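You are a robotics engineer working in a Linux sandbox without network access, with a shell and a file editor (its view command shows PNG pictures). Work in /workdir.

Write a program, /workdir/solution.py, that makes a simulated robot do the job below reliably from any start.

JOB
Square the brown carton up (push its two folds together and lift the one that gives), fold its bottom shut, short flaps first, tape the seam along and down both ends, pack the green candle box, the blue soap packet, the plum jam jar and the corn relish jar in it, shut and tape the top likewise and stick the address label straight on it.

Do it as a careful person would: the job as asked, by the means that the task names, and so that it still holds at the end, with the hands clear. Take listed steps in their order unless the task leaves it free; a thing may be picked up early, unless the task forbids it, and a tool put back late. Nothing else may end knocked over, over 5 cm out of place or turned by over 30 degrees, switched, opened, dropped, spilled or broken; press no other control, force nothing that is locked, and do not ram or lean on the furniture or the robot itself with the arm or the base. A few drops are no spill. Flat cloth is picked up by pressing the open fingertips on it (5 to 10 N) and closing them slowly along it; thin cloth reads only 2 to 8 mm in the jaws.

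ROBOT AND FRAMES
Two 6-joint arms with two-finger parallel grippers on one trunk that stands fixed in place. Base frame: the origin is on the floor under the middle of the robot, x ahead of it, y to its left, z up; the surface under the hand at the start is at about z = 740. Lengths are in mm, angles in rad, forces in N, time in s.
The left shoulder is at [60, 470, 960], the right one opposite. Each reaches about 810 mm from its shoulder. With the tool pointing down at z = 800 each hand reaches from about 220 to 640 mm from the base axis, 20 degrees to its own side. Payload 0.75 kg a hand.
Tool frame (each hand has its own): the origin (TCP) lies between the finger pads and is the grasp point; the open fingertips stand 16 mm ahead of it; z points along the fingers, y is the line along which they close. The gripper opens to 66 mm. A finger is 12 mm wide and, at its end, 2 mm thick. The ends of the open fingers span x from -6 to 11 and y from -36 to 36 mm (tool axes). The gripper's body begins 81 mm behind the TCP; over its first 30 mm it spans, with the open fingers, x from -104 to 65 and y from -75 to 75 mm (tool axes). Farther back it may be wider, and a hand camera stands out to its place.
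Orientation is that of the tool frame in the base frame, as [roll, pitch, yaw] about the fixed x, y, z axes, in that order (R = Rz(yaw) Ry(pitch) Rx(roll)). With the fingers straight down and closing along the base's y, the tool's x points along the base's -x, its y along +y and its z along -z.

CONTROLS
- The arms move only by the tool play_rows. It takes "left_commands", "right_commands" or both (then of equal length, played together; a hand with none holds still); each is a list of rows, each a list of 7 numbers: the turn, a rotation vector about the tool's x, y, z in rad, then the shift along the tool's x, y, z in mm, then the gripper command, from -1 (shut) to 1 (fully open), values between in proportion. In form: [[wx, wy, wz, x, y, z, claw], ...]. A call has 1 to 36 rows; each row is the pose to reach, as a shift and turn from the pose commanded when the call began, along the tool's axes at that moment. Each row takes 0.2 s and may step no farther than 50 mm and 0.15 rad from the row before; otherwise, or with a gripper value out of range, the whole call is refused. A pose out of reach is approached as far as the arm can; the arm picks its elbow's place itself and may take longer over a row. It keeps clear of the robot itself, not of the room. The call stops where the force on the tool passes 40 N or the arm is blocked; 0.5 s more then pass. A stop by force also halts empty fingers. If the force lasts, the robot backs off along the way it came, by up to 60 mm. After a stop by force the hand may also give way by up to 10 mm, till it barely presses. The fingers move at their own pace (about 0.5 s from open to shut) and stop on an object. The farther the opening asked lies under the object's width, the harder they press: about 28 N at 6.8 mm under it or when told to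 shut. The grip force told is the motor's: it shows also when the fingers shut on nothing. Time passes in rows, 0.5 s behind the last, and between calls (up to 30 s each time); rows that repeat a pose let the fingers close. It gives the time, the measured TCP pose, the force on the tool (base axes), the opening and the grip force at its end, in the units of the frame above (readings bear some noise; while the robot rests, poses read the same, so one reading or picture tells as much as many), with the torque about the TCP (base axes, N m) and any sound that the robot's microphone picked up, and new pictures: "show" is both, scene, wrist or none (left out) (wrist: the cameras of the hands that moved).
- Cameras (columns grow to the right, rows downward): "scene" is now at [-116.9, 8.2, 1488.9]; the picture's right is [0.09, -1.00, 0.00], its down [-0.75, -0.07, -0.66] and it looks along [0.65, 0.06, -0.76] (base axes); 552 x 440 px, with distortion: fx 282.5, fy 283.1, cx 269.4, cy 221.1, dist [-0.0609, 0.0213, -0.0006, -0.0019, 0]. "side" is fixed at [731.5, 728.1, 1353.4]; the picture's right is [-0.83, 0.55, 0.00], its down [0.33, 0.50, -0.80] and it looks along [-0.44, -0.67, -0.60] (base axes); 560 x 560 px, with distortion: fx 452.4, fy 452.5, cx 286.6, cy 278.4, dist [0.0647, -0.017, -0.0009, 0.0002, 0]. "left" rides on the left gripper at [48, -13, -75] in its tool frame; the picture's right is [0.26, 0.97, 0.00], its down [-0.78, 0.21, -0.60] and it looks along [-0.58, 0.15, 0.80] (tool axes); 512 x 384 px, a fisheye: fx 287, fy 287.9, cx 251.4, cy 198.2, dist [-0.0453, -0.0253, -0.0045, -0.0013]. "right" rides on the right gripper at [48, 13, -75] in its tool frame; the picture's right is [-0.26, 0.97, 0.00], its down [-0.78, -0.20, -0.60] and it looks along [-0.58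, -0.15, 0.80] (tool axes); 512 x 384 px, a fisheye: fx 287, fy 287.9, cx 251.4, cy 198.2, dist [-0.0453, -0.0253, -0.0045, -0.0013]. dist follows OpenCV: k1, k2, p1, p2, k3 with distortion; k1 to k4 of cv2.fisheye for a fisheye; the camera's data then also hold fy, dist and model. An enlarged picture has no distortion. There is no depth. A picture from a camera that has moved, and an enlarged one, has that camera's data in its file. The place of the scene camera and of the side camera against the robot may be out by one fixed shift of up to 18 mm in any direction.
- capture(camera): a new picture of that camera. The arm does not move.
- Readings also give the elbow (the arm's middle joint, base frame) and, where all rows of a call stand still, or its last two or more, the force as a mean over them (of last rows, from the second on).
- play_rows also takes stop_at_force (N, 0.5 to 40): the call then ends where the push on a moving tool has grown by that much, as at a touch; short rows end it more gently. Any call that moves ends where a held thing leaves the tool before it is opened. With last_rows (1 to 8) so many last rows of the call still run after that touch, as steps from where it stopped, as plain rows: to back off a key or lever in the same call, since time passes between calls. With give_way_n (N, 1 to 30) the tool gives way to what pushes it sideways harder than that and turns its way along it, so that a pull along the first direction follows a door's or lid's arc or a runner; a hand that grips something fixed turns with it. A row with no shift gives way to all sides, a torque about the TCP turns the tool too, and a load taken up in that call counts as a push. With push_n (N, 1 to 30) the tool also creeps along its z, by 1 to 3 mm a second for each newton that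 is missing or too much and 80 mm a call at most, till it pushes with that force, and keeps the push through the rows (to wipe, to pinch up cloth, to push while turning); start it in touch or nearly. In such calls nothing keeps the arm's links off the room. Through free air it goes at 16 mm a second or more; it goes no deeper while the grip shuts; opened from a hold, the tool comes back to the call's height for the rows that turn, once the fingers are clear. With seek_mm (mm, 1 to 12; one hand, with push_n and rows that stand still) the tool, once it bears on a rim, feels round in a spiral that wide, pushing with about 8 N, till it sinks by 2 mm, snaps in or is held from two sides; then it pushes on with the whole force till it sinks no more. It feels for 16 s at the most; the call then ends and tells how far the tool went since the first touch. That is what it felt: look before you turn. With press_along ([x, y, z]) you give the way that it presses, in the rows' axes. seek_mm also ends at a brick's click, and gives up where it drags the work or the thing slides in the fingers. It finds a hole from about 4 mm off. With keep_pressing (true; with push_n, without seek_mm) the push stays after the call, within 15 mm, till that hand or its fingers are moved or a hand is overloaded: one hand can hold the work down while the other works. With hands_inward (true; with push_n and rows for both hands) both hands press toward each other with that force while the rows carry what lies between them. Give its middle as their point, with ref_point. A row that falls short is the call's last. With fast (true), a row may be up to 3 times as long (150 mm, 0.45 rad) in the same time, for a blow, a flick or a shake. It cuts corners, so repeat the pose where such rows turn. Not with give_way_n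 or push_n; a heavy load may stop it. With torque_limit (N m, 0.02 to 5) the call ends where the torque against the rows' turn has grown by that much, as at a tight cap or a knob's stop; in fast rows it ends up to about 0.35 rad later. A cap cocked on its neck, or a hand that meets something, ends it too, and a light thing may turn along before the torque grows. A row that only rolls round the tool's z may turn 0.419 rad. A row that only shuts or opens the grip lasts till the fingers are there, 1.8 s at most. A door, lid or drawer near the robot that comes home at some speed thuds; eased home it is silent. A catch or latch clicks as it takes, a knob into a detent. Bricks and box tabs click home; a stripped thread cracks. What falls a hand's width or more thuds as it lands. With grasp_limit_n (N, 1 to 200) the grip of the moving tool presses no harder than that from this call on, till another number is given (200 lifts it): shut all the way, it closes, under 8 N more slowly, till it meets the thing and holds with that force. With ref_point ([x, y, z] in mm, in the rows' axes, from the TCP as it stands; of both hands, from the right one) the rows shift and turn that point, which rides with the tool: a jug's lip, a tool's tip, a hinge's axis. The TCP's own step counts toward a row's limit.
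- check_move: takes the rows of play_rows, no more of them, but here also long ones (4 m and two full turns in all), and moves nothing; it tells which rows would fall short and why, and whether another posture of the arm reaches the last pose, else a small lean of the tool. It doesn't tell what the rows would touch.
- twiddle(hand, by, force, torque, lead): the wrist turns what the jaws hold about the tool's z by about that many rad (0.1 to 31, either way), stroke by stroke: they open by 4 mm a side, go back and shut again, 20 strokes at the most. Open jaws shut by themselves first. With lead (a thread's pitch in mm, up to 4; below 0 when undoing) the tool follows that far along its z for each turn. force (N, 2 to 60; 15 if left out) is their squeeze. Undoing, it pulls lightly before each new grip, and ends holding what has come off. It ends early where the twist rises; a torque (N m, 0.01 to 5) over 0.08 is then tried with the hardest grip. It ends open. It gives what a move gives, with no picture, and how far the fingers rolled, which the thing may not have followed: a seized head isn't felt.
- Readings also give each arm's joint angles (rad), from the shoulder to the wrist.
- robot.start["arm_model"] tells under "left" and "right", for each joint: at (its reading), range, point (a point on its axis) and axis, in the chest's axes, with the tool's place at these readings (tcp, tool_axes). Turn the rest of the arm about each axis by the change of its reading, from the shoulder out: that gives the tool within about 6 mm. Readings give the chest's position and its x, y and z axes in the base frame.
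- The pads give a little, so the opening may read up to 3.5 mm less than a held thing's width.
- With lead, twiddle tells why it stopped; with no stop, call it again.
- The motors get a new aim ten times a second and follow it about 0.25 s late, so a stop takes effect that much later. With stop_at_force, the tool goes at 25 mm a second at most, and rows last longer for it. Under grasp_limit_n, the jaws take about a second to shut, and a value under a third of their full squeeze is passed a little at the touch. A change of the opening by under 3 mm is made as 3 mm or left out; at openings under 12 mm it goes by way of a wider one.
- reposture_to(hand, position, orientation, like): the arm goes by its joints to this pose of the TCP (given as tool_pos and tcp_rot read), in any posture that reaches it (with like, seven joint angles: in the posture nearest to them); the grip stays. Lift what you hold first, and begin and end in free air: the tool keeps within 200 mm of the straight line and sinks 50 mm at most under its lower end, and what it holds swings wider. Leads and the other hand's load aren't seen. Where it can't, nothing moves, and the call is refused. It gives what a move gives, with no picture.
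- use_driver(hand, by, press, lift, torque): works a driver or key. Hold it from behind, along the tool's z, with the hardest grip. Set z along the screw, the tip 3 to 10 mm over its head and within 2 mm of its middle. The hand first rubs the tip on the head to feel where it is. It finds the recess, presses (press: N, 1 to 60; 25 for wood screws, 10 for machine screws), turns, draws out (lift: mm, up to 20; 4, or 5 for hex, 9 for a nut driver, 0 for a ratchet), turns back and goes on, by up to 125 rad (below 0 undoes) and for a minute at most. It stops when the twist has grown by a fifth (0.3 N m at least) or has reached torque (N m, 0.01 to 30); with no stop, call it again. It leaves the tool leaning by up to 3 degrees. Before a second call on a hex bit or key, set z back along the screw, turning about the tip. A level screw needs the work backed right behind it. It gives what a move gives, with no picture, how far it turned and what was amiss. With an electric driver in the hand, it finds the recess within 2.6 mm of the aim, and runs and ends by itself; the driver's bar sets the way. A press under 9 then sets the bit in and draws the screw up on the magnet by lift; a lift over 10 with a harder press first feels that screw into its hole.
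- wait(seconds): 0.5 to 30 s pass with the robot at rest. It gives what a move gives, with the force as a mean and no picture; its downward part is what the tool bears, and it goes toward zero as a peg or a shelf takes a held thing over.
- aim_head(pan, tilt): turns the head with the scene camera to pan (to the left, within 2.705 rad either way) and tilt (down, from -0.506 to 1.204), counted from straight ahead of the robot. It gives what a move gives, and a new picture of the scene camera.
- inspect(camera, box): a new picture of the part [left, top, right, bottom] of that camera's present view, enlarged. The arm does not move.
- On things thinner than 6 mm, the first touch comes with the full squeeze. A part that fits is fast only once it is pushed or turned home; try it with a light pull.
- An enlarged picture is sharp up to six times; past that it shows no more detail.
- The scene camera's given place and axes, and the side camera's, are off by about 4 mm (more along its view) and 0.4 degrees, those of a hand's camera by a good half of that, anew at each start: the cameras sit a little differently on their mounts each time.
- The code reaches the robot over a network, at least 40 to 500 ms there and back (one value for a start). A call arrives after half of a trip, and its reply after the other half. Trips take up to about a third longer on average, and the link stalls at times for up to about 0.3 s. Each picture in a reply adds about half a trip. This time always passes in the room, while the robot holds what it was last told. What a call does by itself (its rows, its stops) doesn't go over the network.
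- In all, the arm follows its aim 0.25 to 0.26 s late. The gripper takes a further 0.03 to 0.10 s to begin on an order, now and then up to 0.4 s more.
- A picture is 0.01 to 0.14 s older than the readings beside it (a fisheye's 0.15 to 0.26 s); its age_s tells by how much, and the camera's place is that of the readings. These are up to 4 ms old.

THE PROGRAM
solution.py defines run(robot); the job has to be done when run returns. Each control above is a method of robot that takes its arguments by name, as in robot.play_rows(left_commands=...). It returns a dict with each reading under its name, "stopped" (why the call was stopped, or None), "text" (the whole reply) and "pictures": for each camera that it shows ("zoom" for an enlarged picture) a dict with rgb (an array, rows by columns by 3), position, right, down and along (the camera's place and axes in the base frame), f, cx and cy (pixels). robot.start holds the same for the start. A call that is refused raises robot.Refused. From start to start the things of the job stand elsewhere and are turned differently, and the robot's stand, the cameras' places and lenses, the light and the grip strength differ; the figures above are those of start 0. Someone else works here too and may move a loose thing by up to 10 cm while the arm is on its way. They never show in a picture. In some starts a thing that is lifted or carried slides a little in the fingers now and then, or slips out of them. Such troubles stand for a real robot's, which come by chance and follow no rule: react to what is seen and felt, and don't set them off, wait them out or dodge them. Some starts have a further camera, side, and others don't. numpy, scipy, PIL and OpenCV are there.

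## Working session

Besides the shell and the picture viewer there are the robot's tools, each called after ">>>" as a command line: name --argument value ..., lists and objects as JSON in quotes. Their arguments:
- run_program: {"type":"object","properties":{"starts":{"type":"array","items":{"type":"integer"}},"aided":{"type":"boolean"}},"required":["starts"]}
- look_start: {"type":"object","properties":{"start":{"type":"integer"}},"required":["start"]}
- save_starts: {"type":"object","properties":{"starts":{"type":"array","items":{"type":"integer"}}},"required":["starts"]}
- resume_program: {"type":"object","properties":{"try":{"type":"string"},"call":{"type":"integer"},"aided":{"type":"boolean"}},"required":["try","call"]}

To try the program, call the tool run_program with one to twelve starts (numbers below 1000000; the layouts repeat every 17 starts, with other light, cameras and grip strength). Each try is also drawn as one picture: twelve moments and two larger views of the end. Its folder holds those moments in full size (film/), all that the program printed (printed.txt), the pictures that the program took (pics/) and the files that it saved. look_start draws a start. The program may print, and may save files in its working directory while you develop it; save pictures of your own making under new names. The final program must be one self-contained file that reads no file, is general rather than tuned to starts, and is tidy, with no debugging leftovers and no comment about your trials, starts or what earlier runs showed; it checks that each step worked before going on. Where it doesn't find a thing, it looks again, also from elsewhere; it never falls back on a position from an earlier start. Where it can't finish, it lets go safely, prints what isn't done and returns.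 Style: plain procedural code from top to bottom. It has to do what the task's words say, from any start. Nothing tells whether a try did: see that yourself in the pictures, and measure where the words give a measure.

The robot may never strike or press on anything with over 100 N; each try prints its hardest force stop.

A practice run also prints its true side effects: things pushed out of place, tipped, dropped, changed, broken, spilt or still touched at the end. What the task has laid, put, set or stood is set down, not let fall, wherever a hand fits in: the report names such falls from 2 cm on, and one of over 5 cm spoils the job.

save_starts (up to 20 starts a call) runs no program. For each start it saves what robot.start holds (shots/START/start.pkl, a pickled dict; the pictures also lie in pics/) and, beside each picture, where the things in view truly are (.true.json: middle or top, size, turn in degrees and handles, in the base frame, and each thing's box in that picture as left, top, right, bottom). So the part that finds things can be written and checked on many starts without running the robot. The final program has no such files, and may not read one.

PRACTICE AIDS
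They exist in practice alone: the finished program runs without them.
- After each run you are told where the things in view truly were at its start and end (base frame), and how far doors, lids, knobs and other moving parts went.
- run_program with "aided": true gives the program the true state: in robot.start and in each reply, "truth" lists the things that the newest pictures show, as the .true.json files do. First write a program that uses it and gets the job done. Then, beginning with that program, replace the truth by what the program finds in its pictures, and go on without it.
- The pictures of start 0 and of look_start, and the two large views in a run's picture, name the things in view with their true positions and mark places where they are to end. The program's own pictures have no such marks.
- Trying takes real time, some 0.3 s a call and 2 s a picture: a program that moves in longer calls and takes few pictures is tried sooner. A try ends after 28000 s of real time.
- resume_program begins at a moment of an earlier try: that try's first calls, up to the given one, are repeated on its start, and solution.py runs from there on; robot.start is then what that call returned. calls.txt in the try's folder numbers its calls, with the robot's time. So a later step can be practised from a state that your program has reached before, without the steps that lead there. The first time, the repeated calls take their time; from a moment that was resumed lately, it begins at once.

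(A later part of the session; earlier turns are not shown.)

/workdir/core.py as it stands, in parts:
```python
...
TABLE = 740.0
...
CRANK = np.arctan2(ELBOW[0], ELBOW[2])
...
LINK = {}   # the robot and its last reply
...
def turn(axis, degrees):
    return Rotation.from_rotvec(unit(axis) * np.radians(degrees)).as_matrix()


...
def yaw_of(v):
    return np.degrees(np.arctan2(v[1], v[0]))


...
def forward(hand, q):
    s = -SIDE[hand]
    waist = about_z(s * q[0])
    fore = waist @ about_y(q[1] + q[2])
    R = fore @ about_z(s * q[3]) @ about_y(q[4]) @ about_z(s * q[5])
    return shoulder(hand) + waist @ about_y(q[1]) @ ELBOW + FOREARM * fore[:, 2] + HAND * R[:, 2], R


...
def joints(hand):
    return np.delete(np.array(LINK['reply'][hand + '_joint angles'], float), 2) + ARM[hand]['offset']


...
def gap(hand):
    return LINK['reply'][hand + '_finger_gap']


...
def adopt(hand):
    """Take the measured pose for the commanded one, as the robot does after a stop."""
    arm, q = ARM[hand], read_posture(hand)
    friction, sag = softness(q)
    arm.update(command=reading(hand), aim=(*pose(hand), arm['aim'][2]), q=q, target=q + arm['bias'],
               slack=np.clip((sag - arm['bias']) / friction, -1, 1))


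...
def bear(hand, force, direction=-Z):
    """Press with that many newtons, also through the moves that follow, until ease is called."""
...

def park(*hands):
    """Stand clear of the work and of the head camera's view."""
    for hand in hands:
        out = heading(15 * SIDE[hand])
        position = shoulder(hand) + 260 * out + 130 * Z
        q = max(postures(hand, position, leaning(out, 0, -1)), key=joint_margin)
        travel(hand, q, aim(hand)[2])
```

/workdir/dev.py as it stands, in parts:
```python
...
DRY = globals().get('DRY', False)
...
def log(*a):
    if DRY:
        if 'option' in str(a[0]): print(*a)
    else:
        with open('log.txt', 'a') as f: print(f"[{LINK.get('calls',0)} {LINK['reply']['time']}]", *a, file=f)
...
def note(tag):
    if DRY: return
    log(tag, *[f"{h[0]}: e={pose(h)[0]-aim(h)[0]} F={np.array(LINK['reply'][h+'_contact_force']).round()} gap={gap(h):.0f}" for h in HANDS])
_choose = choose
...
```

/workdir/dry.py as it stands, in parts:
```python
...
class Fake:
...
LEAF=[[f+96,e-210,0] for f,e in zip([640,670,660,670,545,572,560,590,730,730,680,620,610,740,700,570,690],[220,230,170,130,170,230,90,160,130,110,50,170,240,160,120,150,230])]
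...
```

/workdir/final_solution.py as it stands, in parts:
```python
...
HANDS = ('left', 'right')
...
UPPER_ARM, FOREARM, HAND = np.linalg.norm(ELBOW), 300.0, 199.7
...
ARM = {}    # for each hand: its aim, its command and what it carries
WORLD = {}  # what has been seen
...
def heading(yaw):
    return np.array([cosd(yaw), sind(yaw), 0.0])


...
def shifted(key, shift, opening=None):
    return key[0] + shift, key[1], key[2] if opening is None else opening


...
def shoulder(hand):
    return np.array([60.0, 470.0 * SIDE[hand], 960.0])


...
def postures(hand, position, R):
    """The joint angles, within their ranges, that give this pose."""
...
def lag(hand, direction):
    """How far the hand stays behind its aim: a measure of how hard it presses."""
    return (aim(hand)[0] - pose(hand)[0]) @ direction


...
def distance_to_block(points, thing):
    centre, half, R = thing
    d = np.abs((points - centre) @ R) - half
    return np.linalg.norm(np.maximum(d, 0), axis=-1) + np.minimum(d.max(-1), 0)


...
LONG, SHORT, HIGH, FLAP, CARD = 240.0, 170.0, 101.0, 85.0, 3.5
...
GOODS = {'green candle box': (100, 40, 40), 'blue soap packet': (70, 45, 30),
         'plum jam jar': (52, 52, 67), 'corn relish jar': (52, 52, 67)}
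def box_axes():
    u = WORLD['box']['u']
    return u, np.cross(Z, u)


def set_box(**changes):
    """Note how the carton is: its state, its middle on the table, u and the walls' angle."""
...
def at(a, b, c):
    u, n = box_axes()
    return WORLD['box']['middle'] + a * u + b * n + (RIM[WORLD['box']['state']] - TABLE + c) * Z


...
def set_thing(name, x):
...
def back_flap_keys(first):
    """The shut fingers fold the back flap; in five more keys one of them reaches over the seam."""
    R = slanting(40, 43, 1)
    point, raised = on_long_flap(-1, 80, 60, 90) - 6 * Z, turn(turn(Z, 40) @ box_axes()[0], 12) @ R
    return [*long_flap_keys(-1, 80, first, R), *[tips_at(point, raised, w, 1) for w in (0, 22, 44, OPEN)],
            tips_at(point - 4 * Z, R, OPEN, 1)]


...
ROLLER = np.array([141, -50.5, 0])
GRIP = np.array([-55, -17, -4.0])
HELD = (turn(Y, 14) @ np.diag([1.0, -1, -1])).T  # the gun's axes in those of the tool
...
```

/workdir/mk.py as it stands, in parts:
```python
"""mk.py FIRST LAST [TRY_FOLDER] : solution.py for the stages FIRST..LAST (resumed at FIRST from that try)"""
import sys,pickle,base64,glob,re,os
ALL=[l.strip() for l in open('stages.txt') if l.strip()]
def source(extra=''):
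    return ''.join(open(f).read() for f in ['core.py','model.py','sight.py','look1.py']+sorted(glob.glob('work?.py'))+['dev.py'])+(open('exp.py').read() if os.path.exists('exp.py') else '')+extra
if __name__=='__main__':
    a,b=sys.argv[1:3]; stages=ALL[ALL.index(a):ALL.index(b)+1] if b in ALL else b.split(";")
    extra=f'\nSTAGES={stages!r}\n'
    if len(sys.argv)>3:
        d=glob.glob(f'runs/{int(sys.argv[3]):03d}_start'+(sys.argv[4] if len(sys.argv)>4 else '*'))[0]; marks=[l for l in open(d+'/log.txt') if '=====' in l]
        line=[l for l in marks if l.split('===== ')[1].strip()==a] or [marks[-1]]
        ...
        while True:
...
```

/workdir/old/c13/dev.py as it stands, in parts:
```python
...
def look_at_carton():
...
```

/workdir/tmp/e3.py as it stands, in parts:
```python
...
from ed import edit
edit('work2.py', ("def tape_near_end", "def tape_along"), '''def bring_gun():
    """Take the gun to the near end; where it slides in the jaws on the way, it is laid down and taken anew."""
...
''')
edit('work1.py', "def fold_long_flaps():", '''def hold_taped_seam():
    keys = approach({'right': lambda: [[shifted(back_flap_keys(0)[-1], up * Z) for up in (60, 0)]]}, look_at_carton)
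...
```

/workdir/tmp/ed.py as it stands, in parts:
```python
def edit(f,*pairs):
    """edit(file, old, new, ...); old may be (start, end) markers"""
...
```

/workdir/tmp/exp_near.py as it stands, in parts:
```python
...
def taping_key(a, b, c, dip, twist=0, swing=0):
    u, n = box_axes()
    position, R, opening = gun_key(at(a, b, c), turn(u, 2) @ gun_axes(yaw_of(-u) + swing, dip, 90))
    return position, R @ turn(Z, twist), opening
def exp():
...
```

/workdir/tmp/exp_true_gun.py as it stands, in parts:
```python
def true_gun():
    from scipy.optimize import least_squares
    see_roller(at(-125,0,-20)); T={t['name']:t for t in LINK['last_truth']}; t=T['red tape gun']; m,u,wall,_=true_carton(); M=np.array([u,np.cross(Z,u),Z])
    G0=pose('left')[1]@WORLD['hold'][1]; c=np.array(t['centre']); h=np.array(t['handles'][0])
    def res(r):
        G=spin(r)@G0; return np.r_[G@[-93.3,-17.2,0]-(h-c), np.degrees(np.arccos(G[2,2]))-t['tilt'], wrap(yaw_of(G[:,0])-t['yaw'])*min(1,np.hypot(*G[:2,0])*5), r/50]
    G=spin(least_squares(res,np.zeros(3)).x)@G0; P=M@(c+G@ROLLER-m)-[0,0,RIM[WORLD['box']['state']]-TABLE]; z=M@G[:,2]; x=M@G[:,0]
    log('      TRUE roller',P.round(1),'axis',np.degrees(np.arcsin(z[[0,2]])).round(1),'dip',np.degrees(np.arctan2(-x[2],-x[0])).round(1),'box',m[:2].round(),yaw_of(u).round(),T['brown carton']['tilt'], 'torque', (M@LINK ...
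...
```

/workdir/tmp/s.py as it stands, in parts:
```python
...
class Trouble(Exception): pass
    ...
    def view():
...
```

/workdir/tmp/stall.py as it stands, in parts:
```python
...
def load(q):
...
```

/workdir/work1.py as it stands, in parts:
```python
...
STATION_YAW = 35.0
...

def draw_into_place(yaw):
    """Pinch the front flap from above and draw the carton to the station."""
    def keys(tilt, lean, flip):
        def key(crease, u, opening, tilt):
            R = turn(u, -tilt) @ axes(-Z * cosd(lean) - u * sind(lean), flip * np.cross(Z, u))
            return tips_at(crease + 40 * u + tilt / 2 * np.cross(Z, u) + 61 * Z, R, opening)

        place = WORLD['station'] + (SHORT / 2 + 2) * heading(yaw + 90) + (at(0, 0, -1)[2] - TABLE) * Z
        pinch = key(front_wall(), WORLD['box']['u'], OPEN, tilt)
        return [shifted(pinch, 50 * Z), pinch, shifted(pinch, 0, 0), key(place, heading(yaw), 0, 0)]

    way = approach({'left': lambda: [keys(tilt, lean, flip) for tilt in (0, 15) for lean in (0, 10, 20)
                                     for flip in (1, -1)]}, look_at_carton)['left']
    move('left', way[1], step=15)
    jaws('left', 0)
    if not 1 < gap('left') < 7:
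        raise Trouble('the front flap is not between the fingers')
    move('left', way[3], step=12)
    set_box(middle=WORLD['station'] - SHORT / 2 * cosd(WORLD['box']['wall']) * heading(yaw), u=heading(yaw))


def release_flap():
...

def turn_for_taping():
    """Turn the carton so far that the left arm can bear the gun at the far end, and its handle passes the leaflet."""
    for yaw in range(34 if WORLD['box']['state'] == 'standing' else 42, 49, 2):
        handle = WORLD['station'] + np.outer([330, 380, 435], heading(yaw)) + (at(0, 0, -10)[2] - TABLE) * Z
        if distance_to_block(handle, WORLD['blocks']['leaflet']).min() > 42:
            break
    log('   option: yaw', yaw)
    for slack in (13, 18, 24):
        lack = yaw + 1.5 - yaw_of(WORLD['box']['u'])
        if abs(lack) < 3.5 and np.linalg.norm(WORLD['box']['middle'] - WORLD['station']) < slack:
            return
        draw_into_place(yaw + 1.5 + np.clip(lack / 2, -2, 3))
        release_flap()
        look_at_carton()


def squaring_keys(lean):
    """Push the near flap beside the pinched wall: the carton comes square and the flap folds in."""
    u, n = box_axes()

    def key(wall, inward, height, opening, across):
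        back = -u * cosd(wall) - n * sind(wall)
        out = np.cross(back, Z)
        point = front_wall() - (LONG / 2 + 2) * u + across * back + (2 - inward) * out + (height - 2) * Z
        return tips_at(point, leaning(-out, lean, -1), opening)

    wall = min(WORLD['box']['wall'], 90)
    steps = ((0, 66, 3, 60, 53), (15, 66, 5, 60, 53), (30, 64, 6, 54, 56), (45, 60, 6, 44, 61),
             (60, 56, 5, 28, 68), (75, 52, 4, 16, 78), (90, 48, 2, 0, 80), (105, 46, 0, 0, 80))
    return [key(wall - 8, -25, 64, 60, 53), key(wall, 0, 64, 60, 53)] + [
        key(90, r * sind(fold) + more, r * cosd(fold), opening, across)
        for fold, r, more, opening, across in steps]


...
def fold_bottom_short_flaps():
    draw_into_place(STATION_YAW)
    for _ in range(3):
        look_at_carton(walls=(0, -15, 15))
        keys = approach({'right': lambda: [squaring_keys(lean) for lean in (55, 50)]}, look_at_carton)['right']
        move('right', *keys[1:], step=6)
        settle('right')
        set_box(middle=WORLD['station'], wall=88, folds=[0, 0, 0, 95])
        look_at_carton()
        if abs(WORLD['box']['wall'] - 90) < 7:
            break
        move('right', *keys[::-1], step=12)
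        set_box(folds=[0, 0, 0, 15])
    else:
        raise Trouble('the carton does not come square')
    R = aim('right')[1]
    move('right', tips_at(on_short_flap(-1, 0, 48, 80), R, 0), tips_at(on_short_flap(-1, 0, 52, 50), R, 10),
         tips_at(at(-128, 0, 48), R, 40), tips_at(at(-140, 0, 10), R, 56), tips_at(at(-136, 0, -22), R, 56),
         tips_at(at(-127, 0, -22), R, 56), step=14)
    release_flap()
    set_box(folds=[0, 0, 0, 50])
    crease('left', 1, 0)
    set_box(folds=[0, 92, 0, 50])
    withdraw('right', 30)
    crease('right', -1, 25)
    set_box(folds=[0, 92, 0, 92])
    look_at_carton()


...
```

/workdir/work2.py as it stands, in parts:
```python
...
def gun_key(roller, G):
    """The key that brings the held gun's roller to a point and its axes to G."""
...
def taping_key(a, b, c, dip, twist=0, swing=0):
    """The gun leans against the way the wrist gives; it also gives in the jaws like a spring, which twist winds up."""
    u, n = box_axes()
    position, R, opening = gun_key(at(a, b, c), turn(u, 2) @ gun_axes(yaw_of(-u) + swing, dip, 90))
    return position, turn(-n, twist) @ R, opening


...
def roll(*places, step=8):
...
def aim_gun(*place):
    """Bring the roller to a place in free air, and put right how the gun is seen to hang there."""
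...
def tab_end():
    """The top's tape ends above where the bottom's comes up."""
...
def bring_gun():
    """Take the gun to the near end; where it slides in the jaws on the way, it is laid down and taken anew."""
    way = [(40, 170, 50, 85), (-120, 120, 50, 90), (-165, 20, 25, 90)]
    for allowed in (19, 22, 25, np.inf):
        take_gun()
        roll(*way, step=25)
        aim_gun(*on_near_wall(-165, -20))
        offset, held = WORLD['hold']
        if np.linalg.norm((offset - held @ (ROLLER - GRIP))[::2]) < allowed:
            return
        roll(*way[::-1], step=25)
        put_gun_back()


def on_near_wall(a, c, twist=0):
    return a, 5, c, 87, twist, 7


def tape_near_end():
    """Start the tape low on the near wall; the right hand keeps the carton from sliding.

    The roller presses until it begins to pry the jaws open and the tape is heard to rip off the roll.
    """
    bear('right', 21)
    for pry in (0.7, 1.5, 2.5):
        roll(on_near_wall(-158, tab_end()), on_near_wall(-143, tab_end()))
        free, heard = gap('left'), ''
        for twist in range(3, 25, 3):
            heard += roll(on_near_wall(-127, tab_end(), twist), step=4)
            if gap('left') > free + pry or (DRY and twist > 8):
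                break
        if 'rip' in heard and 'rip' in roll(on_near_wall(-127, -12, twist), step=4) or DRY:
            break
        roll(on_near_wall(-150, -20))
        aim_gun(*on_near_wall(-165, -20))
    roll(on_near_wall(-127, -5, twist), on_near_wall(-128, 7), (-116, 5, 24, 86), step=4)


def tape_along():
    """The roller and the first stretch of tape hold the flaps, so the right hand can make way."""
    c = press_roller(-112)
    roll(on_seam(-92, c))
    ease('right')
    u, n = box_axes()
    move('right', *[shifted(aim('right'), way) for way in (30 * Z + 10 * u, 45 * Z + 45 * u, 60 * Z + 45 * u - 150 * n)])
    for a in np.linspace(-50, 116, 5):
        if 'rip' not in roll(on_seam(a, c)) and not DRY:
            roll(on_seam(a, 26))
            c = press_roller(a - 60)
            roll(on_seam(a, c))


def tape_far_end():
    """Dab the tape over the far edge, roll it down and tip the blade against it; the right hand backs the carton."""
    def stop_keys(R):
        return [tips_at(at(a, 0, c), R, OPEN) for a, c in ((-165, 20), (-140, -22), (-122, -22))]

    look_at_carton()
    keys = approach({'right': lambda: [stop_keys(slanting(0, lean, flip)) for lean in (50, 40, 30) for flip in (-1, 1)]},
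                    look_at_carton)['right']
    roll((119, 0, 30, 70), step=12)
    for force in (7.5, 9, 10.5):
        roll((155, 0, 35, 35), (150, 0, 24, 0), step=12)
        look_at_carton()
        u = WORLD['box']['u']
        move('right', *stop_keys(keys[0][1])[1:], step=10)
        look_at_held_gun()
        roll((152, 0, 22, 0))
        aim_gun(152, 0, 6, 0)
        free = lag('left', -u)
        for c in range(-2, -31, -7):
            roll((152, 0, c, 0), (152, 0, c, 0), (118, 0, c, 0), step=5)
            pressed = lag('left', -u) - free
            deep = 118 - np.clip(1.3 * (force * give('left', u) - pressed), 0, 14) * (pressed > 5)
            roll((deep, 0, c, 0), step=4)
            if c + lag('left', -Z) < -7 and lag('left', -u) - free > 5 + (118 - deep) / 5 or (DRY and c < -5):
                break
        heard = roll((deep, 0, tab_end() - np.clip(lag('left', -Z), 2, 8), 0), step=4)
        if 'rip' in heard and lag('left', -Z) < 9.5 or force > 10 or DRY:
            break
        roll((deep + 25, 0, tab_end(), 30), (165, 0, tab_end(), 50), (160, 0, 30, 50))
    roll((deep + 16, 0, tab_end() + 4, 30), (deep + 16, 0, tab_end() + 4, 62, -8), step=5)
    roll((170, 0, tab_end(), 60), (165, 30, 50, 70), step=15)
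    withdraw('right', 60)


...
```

```bash
cd /workdir && cat work4.py && sed -n '49,58p' model.py && cat dry.py && cat dry_more.py | head -30
```

```text
# ------------------------------------------------------ the top and the label

LABEL_PLACE = -39.0  # across the carton


def far_flap_keys(azimuth, lean, flip):
    """The shut left fingers fold the far flap and hold it on their own side of the seam."""
    R = slanting(azimuth, lean, flip)
    keys = [tips_at(on_short_flap(1, b, r, fold), R, 0)
            for fold, b, r in ((0, 0, 66), (25, 0, 62), (45, 5, 58), (70, 18, 56), (90, 28, 55), (102, 28, 55))]
    return [shifted(keys[0], 25 * box_axes()[0] + 8 * Z), *keys, shifted(keys[-1], 110 * Z + 10 * box_axes()[1])]


def shut_top():
    """The goods lie under the far flap, so that one is held until the back flap covers it."""
    keys = approach({'left': lambda: [far_flap_keys(azimuth, lean, flip) for azimuth in (215, 235)
                                      for lean in (35, 28) for flip in (1, -1)],
                     'right': lambda: [creasing_keys(-1, 0, 170, roll, flip)
                                       for roll in (0, 10, -10, -20) for flip in (1, -1)]}, look_at_carton)
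    half = len(keys['right']) // 2 + 1
    play({h: k[1:7] for h, k in keys.items()}, step=6)
    set_box(folds=[-40, 95, -40, 92])
    note('short flaps'); peek()
    move('right', *keys['right'][7:half], step=6)
    move('right', *keys['right'][half:], step=10)
    back = approach({'right': lambda: [back_flap_keys(-45)]}, look_at_carton, ('carton',))['right']
    move('right', *back[1:-5], step=7)
    set_box(folds=[-40, 90, 88, 92])
    note('back flap'); peek()
    move('left', keys['left'][-1], step=15)
    front = approach({'left': lambda: front_flap_options(-45)}, look_at_carton)['left']
    move('left', *front[1:], step=7)
    hold_seam(back[-5:])


def label_key(centre, yaw, slant, flip, tilt, opening):
    """The key that has the flat label by the right corner of its free end."""
    right, ahead = heading(yaw), heading(yaw + 90)
    R = axes((ahead * sind(slant) - right * cosd(slant)) * cosd(tilt) - Z * sind(tilt), flip * Z)
    return tips_at(centre - 43 * ahead + 16 * right, R, opening)


def labelling_keys(slant, tilt, flip):
    centre, yaw = WORLD['things']['address label']
    pinch, ahead = label_key(centre, yaw, slant, flip, tilt, 36), heading(yaw + 90)
    there = label_key(at(0, LABEL_PLACE, 0), yaw_of(WORLD['box']['u']) - 90, slant, flip, 4, 0)
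    return [shifted(pinch, -45 * pinch[1][:, 2] * [1, 1, 0] - 15 * ahead), pinch, shifted(pinch, 10 * Z - 10 * ahead, 0),
            shifted(pinch, 40 * Z - 20 * ahead, 0), shifted(pinch, 130 * Z - 20 * ahead, 0),
            shifted(there, 110 * Z), shifted(there, 75 * Z), shifted(there, 10 * Z)]


def pressing_options():
    """Two left fingertips press on each quarter of the label."""
    places = [at(a, LABEL_PLACE + b, -6) for a, b in ((28, 10), (-28, 10), (-28, -20), (28, -20))]
    return [[tips_at(place + up * Z, R, 27) for place in places for up in (32, 0, 32)]
            for R in (slanting(-90, lean, flip) for lean in (15, 25, 35) for flip in (1, -1))]


def label_slip(centre, yaw):
    """See how the label, which droops from the fingers, is shifted and turned from where it should be."""
    def model(x):
        ends = np.cumsum([-57 * Y, *[28.5 * turn(X, -share * x[3]) @ Y for share in (0, 0.7, 1.1, 1.25)]], 0)
        strips = np.array([[end + 38 * s * X for end in ends[i:i + 2] for s in (1, -1)] for i in range(4)])
        return list(centre + [x[0], x[1], 0] + strips @ (turn(Z, yaw + x[2]) @ turn(Y, x[4])).T)

    picture = zoom(centre, 140)
    x, _, match = fit(picture, evidence(picture, like_paper(picture)), model, [0, 0, 0, 24, -4], [8, 8, 8, 6, 2],
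                      (40, 30, 20, 12, 8, 5, 4, 4))
    log('   label in hand', x, round(match, 2))
    if match < 0.3:
        raise Trouble('the label is not in the fingers')
    return np.append(x[:2] - np.clip(x[:2], -5, 5), 0), x[2]


def check_label():
    picture, yaw = look_at_carton(), yaw_of(WORLD['box']['u']) - 90
    up = (RIM['upright'] + 2 - TABLE - LOOKS['address label'][1]) * Z
    x, match, _ = locate(picture, 2 * like_paper(picture) - 1, lambda x: [thing_parts('address label', x)[0] + up],
                         [(*at(0, LABEL_PLACE, 0)[:2], yaw + more) for more in (0, -15, 15)], [30, 30, 15], 40)
    log('   label on top', where(np.r_[x[:2], 0])[:2], round(x[2] - yaw, 1), round(match, 2))
    if match < 0.5 or abs(x[2] - yaw) > 8:
        raise Trouble('the label is not straight on the carton')


def lay_label():
    """The right hand lays the label down from its far end on; the left one holds it while the right lets go."""
    park('left')
    keys = approach({'right': lambda: [labelling_keys(slant, tilt, flip) for tilt in (10, 22, 30)
                                       for slant in (25, 10, 40, 2) for flip in (1, -1)]},
                    lambda: look_at('address label'), ('carton', 'arm', 'feeder'))['right']
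    planned, yaw = at(0, LABEL_PLACE, 0), yaw_of(WORLD['box']['u'])
    move('right', keys[1], step=10)
    settle('right'); see_label('at')
    jaws('right', 0); note('shut')
    move('right', *keys[2:5], step=10)
    move('right', *keys[5:7], step=16)
    settle('right'); see_label('over')
    shift, twist = label_slip(planned + 75 * Z, yaw - 90)
    look_at_carton()
    u, n = box_axes()
    R = turn(Z, yaw_of(u) - yaw - twist)
    laid = at(0, LABEL_PLACE, 0) + R @ (keys[7][0] - planned - shift), R @ keys[7][1], 0
    move('right', *[shifted(laid, (up - 10) * Z + up**2 / 170 * u) for up in (70, 55, 40, 25, 10)], step=6); see_label('up 10')
    press = approach({'left': pressing_options}, look_at_carton, ('carton',))['left']
    move('left', press[1], step=8)
    bear('left', 14); see_label('held')
    move('right', shifted(aim('right'), 8 * Z, 16), shifted(aim('right'), 8 * Z, 16))
    withdraw('right', 60, step=8); see_label('gone')
    park('right')
    ease('left')
    move('left', press[2], step=10)


def press_label():
    keys = approach({'left': pressing_options}, look_at_carton)['left']
    for i in range(0, len(keys), 3):
        move('left', *keys[i:i + 2], step=10)
        bear('left', 11)
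        ease('left')
        move('left', keys[i + 2], step=15)
    withdraw('left', 50)
    park('left'); see_label('end')
    check_label()

def on_short_flap(end, b, r, fold):
    """A point on a short flap's outer face, r from its crease; end=1 is the far end."""
    return at(end * (LONG / 2 - r * sind(fold) + 2 * cosd(fold)), b,
              r * cosd(fold) + 2 * sind(fold) - 4)


def slanting(azimuth, lean, flip):
    """Fingers down, their tips leaning the way that is turned from u toward n by azimuth."""
    return leaning(turn(Z, azimuth) @ WORLD['box']['u'], lean, flip)
"""Kinematics-only stand-in: dry.py [-v] START... (all stages)"""
import sys,pickle,json,glob,time,numpy as np
from scipy.spatial.transform import Rotation as Rot
import core as K, mk
class Fake:
    class Refused(Exception): pass
    def __init__(s,n):
        s.start=pickle.load(open(f'shots/{n}/start.pkl','rb')); T={}
        for f in glob.glob(f'shots/{n}/pics/*.true.json'):
            for t in json.load(open(f))['things']: T[t['name']]=t
        if 'red tape gun' not in T:
            c,y={4:((480,370),-82),9:((640,330),-82),13:((610,450),-82),14:((560,390),-60),16:((570,470),-82)}[n]
            T['red tape gun']={'name':'red tape gun','centre':[*c,769],'size':[307,125,58],'yaw':y}
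        s.start['truth']=list(T.values()); s.r=dict(s.start); s.calls=0; s.pics=0
        s.cmd={h:(np.array(s.r[h+'_tool_pos']),Rot.from_euler('xyz',s.r[h+'_tcp_rot']).as_matrix()) for h in K.HANDS}
        s.q={h:np.delete(np.array(s.r[h+'_joint angles']),2) for h in K.HANDS}; s.qc={h:s.q[h].copy() for h in K.HANDS}
    def out(s,dt=0.1):
        s.calls+=1; s.r=dict(s.r); s.r['time']=round(s.r['time']+dt,1); s.r['stopped']=None; s.r['text']=''; return s.r
    def play_rows(s,**kw):
        r=s.out(0)
        for h in K.HANDS:
            rows=kw.get(h+'_commands')
            if not rows: continue
            assert len(rows)<=36
            p0,R0=s.cmd[h]
            for row in rows:
                p=p0+R0@row[3:6]; R=R0@Rot.from_rotvec(row[:3]).as_matrix(); q=K.inverse(h,p,R,s.qc[h])
                if q is None: print('DRY: out of reach',s.M['LINK']['stage'],h,p); continue
                if np.abs(q-s.qc[h]).max()>0.7: print('DRY: jump',s.M['LINK']['stage'],h,p,(q-s.qc[h]).round(2).tolist())
                s.qc[h]=q; w,sag=K.softness(q); s.q[h]=np.clip(s.q[h],q+sag-w,q+sag+w)
            s.cmd[h]=(p,R); pm,Rm=K.forward(h,s.q[h])
            r[h+'_tool_pos']=pm.tolist(); r[h+'_tcp_rot']=Rot.from_matrix(Rm).as_euler('xyz').tolist()
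            r[h+'_joint angles']=np.insert(s.q[h],2,0).tolist(); r[h+'_finger_gap']=max(33*(1+rows[-1][6]),s.width(h)); n=len(rows)
        r['time']=round(r['time']+0.2*n+0.6,1)
        return r
    def width(s,h): return s.M['LINK'].get('dry width') if h=='left' and s.M['LINK'].get('dry width') else 2.5
    def wait(s,seconds): return s.out(seconds)
    def capture(s,camera): return s.out()
    def inspect(s,camera,box): return s.out()
    def aim_head(s,pan,tilt): return s.out()
LEAF=[[f+96,e-210,0] for f,e in zip([640,670,660,670,545,572,560,590,730,730,680,620,610,740,700,570,690],[220,230,170,130,170,230,90,160,130,110,50,170,240,160,120,150,230])]
def one(n):
    import io,contextlib
    buf=io.StringIO()
    with contextlib.redirect_stdout(buf):
        t=time.time(); R=Fake(n); M={'DRY':True,'VERBOSE':'-v' in sys.argv,'TRUE_LEAFLET':'-l' in sys.argv}; exec(compile(mk.source(f'\nSTAGES={mk.ALL!r}\n'),'sol','exec'),M); R.M=M
        def feel(ds,reach,**kw): M['play']({h:[M['shifted'](M['aim'](h),(18 if h=='right' and len(ds)>1 else 10)*d)] for h,d in ds.items()}); return True
        def survey():
            W=M['WORLD']; W.update(blocks={},things={}); M['park'](*K.HANDS); T={t['name']:t for t in R.start['truth']}; t=T['brown carton']; u=-K.heading(t['yaw'])
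            M['set_box'](state='lying',middle=np.array(t['centre'])-85*u,u=u,wall=2.2,folds=[0]*4)
            for k in (*M['GOODS'],'red tape gun','address label'): M['set_thing'](k,[*T[k]['centre'][:2],T[k]['yaw']])
            M['set_thing']('leaflet',LEAF[n]); M['choose_station']()
        for k in ('calibrate','look_at_carton','look_at','look_at_goods','look_from_hand','look_at_held_gun','likeliest','check_label','glance'): M[k]=lambda *a,**k:None
        M['look_at_held_gun']=lambda *a:True; M['is_bare']=lambda *a:np.zeros(1,bool)
        M['label_slip']=lambda *k:(np.zeros(3),0)
        def grip(name,options,width,*a,g=M['grip']): M['LINK']['dry width']=width; return g(name,options,width,*a)
        def let_go(o,g=M['let_go']): M['LINK']['dry width']=0; return g(o)
        def attempt(step,*a): M['WORLD']['doubts']=[]; return step(*a)
        M.update(grip=grip,let_go=let_go,attempt=attempt)
        M['survey']=survey; exec(open('dry_more.py').read(),M)
        M['feel']=feel; M['squeeze']=lambda:12; M['press_folds']=lambda f:None; M['span']=lambda c=iter(range(0,-1000,-10)):next(c); M['bear']=lambda *a:None; M['run'](R)
    return f"--- {n}: {R.calls} calls {R.r['time']} s, cpu {time.time()-t:.0f} "+' '.join(f'{k}({v})' for k,v in M['LINK'].get('warn',{}).items() if v)+"\n"+buf.getvalue()
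if __name__=='__main__':
    from multiprocessing import Pool
    starts=[int(a) for a in sys.argv[1:] if a[0]!='-'] or range(17)
    with Pool(2) as P:
        for s in P.imap(one,starts): print(s,end='')
```

```bash
cd /workdir && export OMP_NUM_THREADS=1 && cat > tmp/stn.py <<'E'
import sys; sys.path.insert(0,'/workdir/tmp')
from tp import *
exec(open('tmp/stall.py').read().split('for run in')[0].split('from tp import *')[1])
WORLD.update(blocks={}, things={}); WORLD['hold'] = HELD @ (ROLLER - GRIP), HELD
for h in HANDS: ARM[h]={'load':None,'q':np.zeros(6),'aim':(0,0,0)}
def L(*pl):
    k=taping_key(*pl); q=[q for q in postures('left',*k[:2]) if q[4]<0][0]; return load(q)[0]
def D(h,k): return np.linalg.norm(k[0]-HAND*k[1][:,2]-shoulder(h))
for x in (365,392):
  for y in (5,25,45):
    for yaw in (36,40,44,48,52):
        set_box(state='upright',middle=np.array([x,y,740.]),u=heading(yaw),wall=90,folds=[90]*4); u,n=box_axes()
        bk=back_flap_keys(-45)
        print(x,y,yaw,'near old %.2f new %.2f/%.2f far %.2f %.2f %.2f'%(L(-165,5,-20,87,0,7),L(-152,5,0,87,0,2),L(-135,5,-39,87,0,2),L(150,0,24,0),L(170,0,-39,60),L(155,0,35,35)),'R',[round(D('right',k)) for k in (bk[-6],bk[-5],bk[-1],shifted(bk[-1],45*Z+45*u))])
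import dry
for n in range(17):
    set_thing('leaflet',dry.LEAF[n]); T={t['name']:t for t in dry.Fake(n).start['truth']}; t=T['brown carton']; m=np.array(t['centre'])+85*heading(t['yaw']); x=np.clip(m[0]-55,365,392); o=[]
    for z in (833,917):
      for xx,y in ((x,5),(x,25),(x,45),(365,25)):
        for yaw in range(30,60):
            if distance_to_block(np.array([xx,y,z])+np.outer([330,380,435],heading(yaw)),WORLD['blocks']['leaflet']).min()>42: break
        o.append(yaw)
    print(n,round(m[0]),round(x),o, 'goods',sorted([(round(T[g]['centre'][1]),round(T[g]['centre'][0])) for g in GOODS])[0])
E
python3 tmp/stn.py
```

```text
365 5 36 near old 9.40 new 9.07/9.10 far 9.99 9.13 9.30 R [500, 517, 484, 532]
365 5 40 near old 9.71 new 9.36/9.35 far 9.59 8.82 8.92 R [509, 527, 490, 539]
365 5 44 near old 10.02 new 9.66/9.62 far 9.20 8.52 8.54 R [517, 537, 496, 545]
365 5 48 near old 10.33 new 9.95/9.88 far 8.80 8.22 8.16 R [525, 547, 502, 552]
365 5 52 near old 10.64 new 10.25/10.14 far 8.41 7.92 7.78 R [534, 557, 509, 558]
365 25 36 near old 9.02 new 8.68/8.73 far 9.85 8.94 9.13 R [515, 531, 499, 547]
365 25 40 near old 9.33 new 8.98/8.99 far 9.46 8.63 8.75 R [523, 541, 505, 554]
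365 25 44 near old 9.64 new 9.27/9.25 far 9.07 8.32 8.37 R [531, 551, 511, 560]
365 25 48 near old 9.95 new 9.57/9.51 far 8.67 8.02 7.99 R [540, 561, 517, 567]
365 25 52 near old 10.26 new 9.86/9.77 far 8.28 7.72 7.61 R [548, 571, 524, 573]
365 45 36 near old 8.63 new 8.30/8.36 far 9.73 8.76 8.98 R [530, 545, 515, 562]
365 45 40 near old 8.95 new 8.59/8.62 far 9.34 8.45 8.60 R [538, 555, 520, 569]
365 45 44 near old 9.26 new 8.89/8.88 far 8.95 8.14 8.21 R [546, 565, 526, 575]
365 45 48 near old 9.57 new 9.18/9.14 far 8.56 7.84 7.83 R [554, 575, 533, 582]
365 45 52 near old 9.88 new 9.47/9.40 far 8.17 7.54 7.45 R [563, 585, 539, 588]
392 5 36 near old 9.49 new 9.18/9.22 far 10.44 9.57 9.78 R [520, 537, 502, 551]
392 5 40 near old 9.80 new 9.47/9.48 far 10.04 9.26 9.40 R [528, 547, 508, 557]
392 5 44 near old 10.11 new 9.77/9.74 far 9.65 8.95 9.02 R [536, 557, 514, 564]
392 5 48 near old 10.43 new 10.06/10.00 far 9.25 8.65 8.63 R [545, 567, 521, 570]
392 5 52 near old 10.74 new 10.36/10.27 far 8.85 8.35 8.26 R [554, 578, 528, 577]
392 25 36 near old 9.11 new 8.80/8.86 far 10.31 9.38 9.62 R [534, 550, 517, 565]
392 25 40 near old 9.42 new 9.09/9.11 far 9.92 9.07 9.24 R [542, 560, 523, 571]
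392 25 44 near old 9.74 new 9.39/9.37 far 9.53 8.76 8.86 R [550, 570, 529, 578]
392 25 48 near old 10.05 new 9.68/9.64 far 9.13 8.46 8.47 R [559, 581, 535, 584]
392 25 52 near old 10.36 new 9.98/9.90 far 8.73 8.16 8.09 R [567, 591, 542, 591]
392 45 36 near old 8.73 new 8.42/8.50 far 10.19 9.21 9.47 R [548, 564, 532, 580]
392 45 40 near old 9.05 new 8.71/8.75 far 9.81 8.90 9.09 R [556, 574, 537, 586]
392 45 44 near old 9.36 new 9.01/9.01 far 9.42 8.59 8.71 R [564, 584, 544, 593]
392 45 48 near old 9.67 new 9.30/9.27 far 9.02 8.29 8.33 R [573, 594, 550, 599]
392 45 52 near old 9.98 new 9.59/9.54 far 8.63 7.98 7.94 R [581, 604, 557, 606]
0 337 365 [40, 38, 35, 38, 35, 33, 30, 33] goods (279, 418)
1 415 365 [38, 35, 33, 35, 30, 30, 30, 30] goods (295, 324)
2 432 377 [33, 30, 30, 30, 30, 30, 30, 30] goods (209, 468)
3 415 365 [30, 30, 30, 30, 30, 30, 30, 30] goods (198, 410)
4 358 365 [40, 36, 32, 36, 37, 34, 31, 34] goods (235, 223)
5 315 365 [48, 46, 43, 46, 42, 39, 37, 39] goods (305, 205)
6 302 365 [30, 30, 30, 30, 30, 30, 30, 30] goods (176, 327)
7 403 365 [37, 33, 30, 33, 31, 30, 30, 30] goods (319, 441)
8 479 392 [30, 30, 30, 30, 30, 30, 30, 30] goods (203, 513)
9 438 383 [30, 30, 30, 30, 30, 30, 30, 30] goods (110, 472)
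10 454 392 [30, 30, 30, 30, 30, 30, 30, 30] goods (148, 340)
11 337 365 [35, 33, 30, 33, 30, 30, 30, 30] goods (312, 273)
12 394 365 [45, 43, 39, 43, 39, 37, 34, 37] goods (276, 279)
13 440 385 [30, 30, 30, 30, 30, 30, 30, 30] goods (302, 373)
14 366 365 [30, 30, 30, 30, 30, 30, 30, 30] goods (171, 335)
15 367 365 [36, 32, 30, 32, 31, 30, 30, 30] goods (252, 274)
16 362 365 [37, 35, 32, 35, 30, 30, 30, 30] goods (326, 396)
```

```bash
cd /workdir && export OMP_NUM_THREADS=1 && cat > tmp/e1.py <<'E'
import sys; sys.path.insert(0,'tmp'); from ed import edit
edit('core.py', '''def park(*hands):
    """Stand clear of the work and of the head camera's view."""
    for hand in hands:
''', '''def bend_elbow(hand):
    """An outstretched arm has to be drawn in by its joints."""
    q = joints(hand) - ARM[hand]['offset']
    q = q + (0.8 - q[2]) * np.array([0, -0.6, 1, 0, -0.4, 0])
    position, R = forward(hand, q)
    LINK['reply'] = LINK['robot'].reposture_to(hand=hand, position=position.tolist(), like=np.insert(q, 2, 0).tolist(),
                                               orientation=Rotation.from_matrix(R).as_euler('xyz').tolist())
    adopt(hand)


def park(*hands):
    """Stand clear of the work and of the head camera's view."""
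    for hand in hands:
        if joints(hand)[2] < CRANK + 0.18:
            bend_elbow(hand)
''')
edit('work1.py', '''def draw_into_place(yaw):
    """Pinch the front flap from above and draw the carton to the station."""''', '''def draw_into_place(middle, yaw):
    """Pinch the front flap from above and draw the carton there."""''',
"place = WORLD['station'] + (SHORT", "place = middle + (SHORT",
"set_box(middle=WORLD['station'] - SHORT / 2", "set_box(middle=middle - SHORT / 2",
"draw_into_place(STATION_YAW)", "draw_into_place(WORLD['station'], STATION_YAW)",
('def turn_for_taping():', 'def squaring_keys'), '''def turn_for_taping():
    """Place the carton so that the left arm can bear the gun at both ends, and its handle passes the leaflet."""
    for yaw in range(34 if WORLD['box']['state'] == 'standing' else 41, 48):
        middle = WORLD['station'] + np.interp(WORLD['station'][0], [365, 392], [2.8, 1.2]) * (yaw - 34) * Y
        handle = middle + np.outer([330, 380, 435], heading(yaw)) + (at(0, 0, -10)[2] - TABLE) * Z
        if distance_to_block(handle, WORLD['blocks']['leaflet']).min() > 42:
            break
    log('   option: yaw', yaw)
    for slack in (13, 18, 24):
        lack = yaw + 2 - yaw_of(WORLD['box']['u'])
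        if abs(lack) < 3.2 and np.linalg.norm(WORLD['box']['middle'] - middle) < slack:
            return
        draw_into_place(middle, yaw + 2 + np.clip(lack / 2, -1.5, 2))
        release_flap()
        look_at_carton()


''')
edit('work2.py', "return position, turn(-n, twist) @ R, opening", "return position, R @ turn(Z, twist), opening",
'''    u, n = box_axes()
    position, R, opening = gun_key(at(a, b, c)''', '''    u = WORLD['box']['u']
    position, R, opening = gun_key(at(a, b, c)''',
"(-120, 120, 50, 90), (-165, 20, 25, 90)]", "(-120, 120, 50, 90), (-155, 20, 30, 90)]",
'''        aim_gun(*on_near_wall(-165, -20))
        offset''', '''        aim_gun(*on_near_wall(-156, -10))
        offset''',
('def on_near_wall', 'def tape_along'), '''def on_near_wall(a, c, twist=0):
    return a, 5, c, 87, twist, 3


def tape_near_end():
    """Start the tape low on the near wall; the right hand keeps the carton from sliding.

    The hand twists the gun, which pries the jaws open, until the tape is heard to rip off the roll, and a little more.
    """
    bear('right', 21)
    for more in (6, 12):
        roll(on_near_wall(-152, tab_end()), on_near_wall(-143, tab_end()))
        for twist in range(4, 25, 4):
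            if 'rip' in roll(on_near_wall(-127, tab_end(), twist), step=4) or DRY and twist > 20:
                break
        twist += more
        if 'rip' in roll(on_near_wall(-127, tab_end(), twist), on_near_wall(-127, -12, twist), step=4) or more > 6 or DRY:
            break
        roll(on_near_wall(-150, -20))
        aim_gun(*on_near_wall(-156, -10))
    roll(on_near_wall(-127, -5, twist), on_near_wall(-128, 7), (-116, 5, 24, 86), step=4)


''')
edit('dev.py', '''gap={gap(h):.0f}" for h''', '''gap={gap(h):.0f}/{LINK['reply'][h+'_finger_force']:.0f}N" for h''')
E
cat tmp/ed.py; python3 tmp/e1.py; sed -n '/^def on_near_wall/,/^def tape_along/p' work2.py | tail -5
```

```text
def edit(f,*pairs):
    """edit(file, old, new, ...); old may be (start, end) markers"""
    s=open(f).read()
    for a,b in zip(pairs[::2],pairs[1::2]):
        if isinstance(a,tuple):
            i=s.index(a[0]); j=s.index(a[1],i) if a[1] else len(s); s=s[:i]+b+s[j:]
        else:
            assert s.count(a)==1,(f,a,s.count(a)); s=s.replace(a,b)
    open(f,'w').write(s)
        aim_gun(*on_near_wall(-156, -10))
    roll(on_near_wall(-127, -5, twist), on_near_wall(-128, 7), (-116, 5, 24, 86), step=4)


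def tape_along():
```

```bash
cd /workdir && export OMP_NUM_THREADS=1 && cat > tmp/e1.py <<'E'
import sys; sys.path.insert(0,'tmp'); from ed import edit
edit('work2.py', "if 'rip' in heard and lag('left', -Z) < 9.5 or force > 10 or DRY:", "if 'rip' in heard and lag('left', -Z) < 9.5 or gap('left') > 25 or force > 10 or DRY:",
'''tip the blade against it; the right hand backs the carton."""''', '''tip the blade against it; the right hand backs the carton.

    Where the jaws are pried open, the gun's nose runs down the wall by itself.
    """''')
E
python3 tmp/e1.py; sed -n '1,/^def exp/p' tmp/exp_true_gun.py | head -n -1 | sed 's/(c+G@ROLLER-m)/(c+G@ROLLER-[*m[:2],TABLE])/' > tmp/true_gun.py; cp tmp/true_gun.py exp.py; cat >> exp.py <<'E'
_roll=roll
def roll(*p,**k):
    h=_roll(*p,**k)
    if LINK['stage'] in ('tape_near_end','tape_far_end'): true_gun()
    return '' if LINK['stage']=='tape_near_end' and len(p)==1 else h
E
python3 mk.py 'tape_near_end()' 'tape_near_end();tape_along();tape_far_end();put_gun_back();bare_places()' 102 89
```

```text
resume 102_start89 call 204 [204 428.1] ===== tape_near_end()
```

>>> resume_program --try "102_start89" --call 204 --aided true

```text
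start 89: the program ran to its end; ended at 603 s after 101 calls; force stops 0; side effects: none; picture: runs/105_start89/film.png
truly, at the start (base frame, mm): brown carton middle [339.0, 39.0, 742.0], turned -77.0 degrees; green candle box middle [309.0, 364.0, 760.0], turned -99.0 degrees; brown carton inside top [296.0, 29.0, 828.0], turned -77.0 degrees; blue soap packet middle [314.0, 245.0, 755.0], turned 4.0 degrees; plum jam jar middle [228.0, 348.0, 773.0], turned 45.0 degrees; corn relish jar middle [223.0, 235.0, 773.0], turned -61.0 degrees; address label middle [408.0, -361.0, 815.0], turned -88.0 degrees; red tape gun middle [451.0, 422.0, 769.0], turned -97.0 degrees; brown carton back bottom flap middle [286.0, -148.0, 752.0], turned to 0.0 degrees (shut 90.0, open 0.0); brown carton front bottom flap middle [248.0, 17.0, 742.0], turned to 0.0 degrees (shut 90.0, open 0.0); brown carton back wall middle [378.0, -127.0, 752.0], turned to 178.0 degrees (shut 90.0, open 0.0); brown carton left bottom flap middle [244.0, 53.0, 749.0], turned to 0.0 degrees (shut 90.0, open 0.0); brown carton left wall middle [331.0, 73.0, 749.0], turned to 2.0 degrees (shut 90.0, open 0.0); brown carton back top flap middle [469.0, -105.0, 752.0], turned to 0.0 degrees (shut 90.0, open 0.0); brown carton front top flap middle [431.0, 60.0, 742.0], turned to 0.0 degrees (shut 90.0, open 0.0); brown carton left top flap middle [419.0, 93.0, 749.0], turned to 0.0 degrees (shut 90.0, open 0.0)
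truly, at the end (base frame, mm): brown carton middle [327.0, 81.0, 876.0], turned -146.0 degrees; green candle box middle [309.0, 364.0, 760.0], turned -99.0 degrees; brown carton inside top [375.0, 9.0, 921.0], turned -146.0 degrees; blue soap packet middle [314.0, 245.0, 755.0], turned 4.0 degrees; plum jam jar middle [228.0, 348.0, 773.0], turned 45.0 degrees; corn relish jar middle [223.0, 235.0, 773.0], turned -61.0 degrees; address label middle [408.0, -361.0, 815.0], turned -88.0 degrees; label feeder middle [434.0, -360.0, 777.0], turned -88.0 degrees; red tape gun middle [448.0, 416.0, 769.0], turned -96.0 degrees
truly, parts that move: brown carton back bottom flap turns from 90 (shut) to 0 (open) degrees: 0 at the start, 0 to 90.4 on the way, 90.3 at the end; brown carton front bottom flap turns from 90 (shut) to 0 (open) degrees: 0 at the start, 0 to 90.5 on the way, 90.3 at the end; brown carton back wall turns from 90 (shut) to 0 (open) degrees: 178 at the start, 90.8 to 178 on the way, 90.8 at the end; brown carton left bottom flap turns from 90 (shut) to 0 (open) degrees: 0 at the start, 0 to 94.6 on the way, 90.8 at the end; brown carton left wall turns from 90 (shut) to 0 (open) degrees: 2 at the start, 2 to 89.2 on the way, 89.2 at the end; brown carton back top flap turns from 90 (shut) to 0 (open) degrees: 0 at the start, -0.2 to 1 on the way, 0.3 at the end; brown carton front top flap turns from 90 (shut) to 0 (open) degrees: 0 at the start, 0 to 1.5 on the way, 0.4 at the end; brown carton left top flap turns from 90 (shut) to 0 (open) degrees: 0 at the start, 0 to 0.4 on the way, 0.4 at the end
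done 601.5
```

```bash
cd /workdir && d=$(ls -d runs/*_start89 | tail -1); echo $d; cut -c1-150 $d/log.txt | sed 's/  */ /g; s/box \[.*torque/T/' | awk '/===== tape_along/{s=1} /===== tape_far/{s=0} !s || /held/' | grep -v option
```

```text
runs/105_start89
[204 428.5] ===== tape_near_end()
[204 428.5] ===== tape_near_end()
[208 434.2] roller [-139. 3. -51.] lag [-2, 1, -4] F [2, 6, 6] 21.8 
[209 434.2] TRUE roller [-136.7 3.3 -46.5] axis [0.3 1.5] dip 88.2 T [-11. -11. 8.]
[210 436.6] roller [-124. 4. -50.] lag [6, -1, -4] F [6, 4, 7] 22.4 
[211 436.6] TRUE roller [-136.3 3.5 -47.3] axis [-0.3 1.2] dip 85.8 T [-19. 48. 7.]
[212 438.2] roller [-111. 6. -48.] lag [5, -1, -4] F [6, 5, 7] 23.4 
[213 438.2] TRUE roller [-137.7 3.5 -47.7] axis [-1.3 0.9] dip 85.3 T [-12. 66. 2.]
[214 438.2] !! ['heard: rip']
[214 439.8] roller [-99. 7. -44.] lag [4, -1, -4] F [6, 5, 6] 24.6 heard: rip
[215 439.8] TRUE roller [-137.3 3.9 -48.8] axis [-2.9 0.9] dip 85.1 T [-8. 65. -2.]
[216 441.4] roller [-87. 8. -40.] lag [4, -1, -4] F [6, 5, 7] 25.9 
[217 441.4] TRUE roller [-137.3 3.4 -49.8] axis [-2.6 0.8] dip 85.1 T [-16. 76. -3.]
[218 443.1] roller [-77. 10. -35.] lag [5, -1, -5] F [7, 6, 6] 26.9 
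[219 443.1] TRUE roller [-137.6 3.9 -49.5] axis [-3.8 0.7] dip 85.5 T [ 8. 95. -7.]
[220 444.7] roller [-68. 11. -30.] lag [7, -2, -5] F [7, 4, 5] 28.2 
[221 444.7] TRUE roller [-137.4 5.7 -50.1] axis [-5.4 0.7] dip 86.0 T [ 11. 102. -11.]
[222 444.7] !! ['heard: rip, rip']
[222 448.7] roller [-58. 12. 19.] lag [10, -2, -3] F [6, 0, 9] 30.1 heard: rip, rip
[223 448.7] TRUE roller [-136.9 4.2 -9.4] axis [-3.6 0.5] dip 87.0 T [-14. 122. -1.]
[224 453.2] roller [-115. 3. 28.] lag [1, -1, -4] F [3, 6, 5] 21.8 
[225 453.2] TRUE roller [-116.8 0.4 22. ] axis [2. 0.3] dip 86.2 T [-15. -6. 11.]
[231 458.7] held [ 7. -2. -2. -0. -4. 0.] m 0.74 roller [-115. 6. 21.] err c [-5. 10. -1.] h [-6. 11. -1.]
[236 463.9] held [ 8. -1. -2. -0. -4. 0.] m 0.73 roller [-113. 9. 24.] err c [-6. 11. -1.] h [-6. 10. -1.]
[251 488.5] ===== tape_far_end()
[251 488.5] ===== tape_far_end()
[252 488.5] look [365. 8.] yaw 33 wall 90 m 0.96 err [-10. 3. -1. 1.] bbf=90 fbf=90 lbf=94 rbf=94
[254 495.9] look [363. 7.] yaw 34 wall 89 m 0.96 err [-9. 2. -0. 0.] bbf=90 fbf=90 lbf=93 rbf=94
[257 500.3] roller [121. -1. 33.] lag [1, 0, -4] F [2, -7, 5] 21.8 
[258 500.3] TRUE roller [127.3 -3.1 34.4] axis [1.4 2.1] dip 72.0 T [-16. -20. -6.]
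[259 506.7] roller [154. 0. 26.] lag [-3, 0, -7] F [5, -4, 3] 23.0 
[260 506.7] TRUE roller [157.4 -12.2 3.3] axis [-2.4 2. ] dip 8.1 T [ 14. -36. 15.]
[261 506.7] look [361. 6.] yaw 34 wall 89 m 0.92 err [-9. 3. -0. 0.] bbf=90 fbf=90 lbf=93 rbf=94
[263 510.1] held [ 4. -1. 1. -0. -7. 1.] m 0.44 roller [161. -12. 22.] err c [4. 7. 5.] h [ 2. 7. -4.]
[264 512.0] roller [157. -2. 23.] lag [-4, 1, -6] F [4, -5, 3] 23.0 
[265 512.0] TRUE roller [147.3 0.4 4.1] axis [-0.9 1.9] dip 6.8 T [ 8. -37. 12.]
[268 514.9] held [ 3. 0. 2. -0. -7. 1.] m 0.46 roller [152. 0. 3.] err c [5. 7. 4.] h [ 3. 6. -5.]
[269 514.9] !! ['heard: rip']
[269 518.6] roller [132. 2. -3.] lag [-13, -7, -5] F [-10, 5, 6] 25.9 heard: rip
[270 518.6] TRUE roller [136.5 5.9 -52.7] axis [-0.5 2. ] dip 17.1 T [ 20. -82. -1.]
[271 520.5] roller [127. 2. -3.] lag [-14, -7, -6] F [-12, 5, 5] 26.9 
[272 520.5] TRUE roller [137. 7.1 -61.9] axis [-0.2 1.9] dip 20.1 T [ 19. -89. 0.]
[273 525.3] roller [128. 1. -10.] lag [-9, -5, -5] F [-10, 5, 8] 26.9 
[274 525.3] TRUE roller [136.2 6.9 -67.5] axis [0.3 2. ] dip 19.5 T [ 4. -81. -11.]
[275 527.3] roller [124. 1. -9.] lag [-17, -8, -7] F [-13, 5, 6] 26.9 
[276 527.3] TRUE roller [136.1 5.8 -67.8] axis [-0.4 1. ] dip 20.1 T [ 24. -89. -15.]
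[277 532.3] roller [127. 1. -16.] lag [-8, -5, -5] F [-9, 5, 6] 26.9 
[278 532.3] TRUE roller [135.9 8.3 -75.5] axis [0.3 2. ] dip 19.5 T [ 22. -66. -8.]
[279 534.5] roller [122. 2. -17.] lag [-15, -8, -6] F [-12, 4, 6] 26.9 
[280 534.5] TRUE roller [134.6 9.5 -75.9] axis [0. 2.] dip 20.1 T [ 18. -97. -7.]
[281 538.4] roller [119. -4. -51.] lag [-14, -3, -11] F [-4, -4, -1] 26.9 
[282 538.4] TRUE roller [ 129. 7. -108.] axis [0.9 1. ] dip 17.7 T [ 18. -32. 6.]
[284 549.6] roller [110. -2. -31.] lag [-9, -6, -12] F [-8, 5, 1] 26.2 
[285 549.6] TRUE roller [153. 2.9 -50.6] axis [-1.3 2.1] dip 71.6 T [ 3. -74. -6.]
[286 549.6] !! ['heard: snap']
[286 553.7] roller [161. 28. 53.] lag [4, 1, -3] F [0, 0, 7] 24.3 heard: snap
[287 553.7] TRUE roller [186.4 24.5 44.6] axis [-0.8 1.5] dip 80.3 T [-16. -15. -11.]
[288 555.7] ===== put_gun_back()
[288 555.7] ===== put_gun_back()
[291 560.1] held [12. -0. 1. 2. -9. 4.] m 0.52 roller [277. 271. 18.] err c [-5. 8. -3.] h [-2. 8. -4.]
[296 576.0] ===== bare_places()
[303 601.5] look [365. 11.] yaw 33 wall 90 m 0.93 err [-9. 3. -1. 1.] 
[303 601.5] tape [19. 18. 18. 10. 10. 10. 10. 9. 9. 9. 9. 8. 8. 8. 8. 8. 8. 7. 7.]
[303 601.5] tape [20. 19. 20.]
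[303 601.5] ===== end
[303 601.5] END
[304 601.5] true [376. 9.] yaw 34 wall 90 
[305 601.5] true [376. 9.] yaw 34 wall 90 
```

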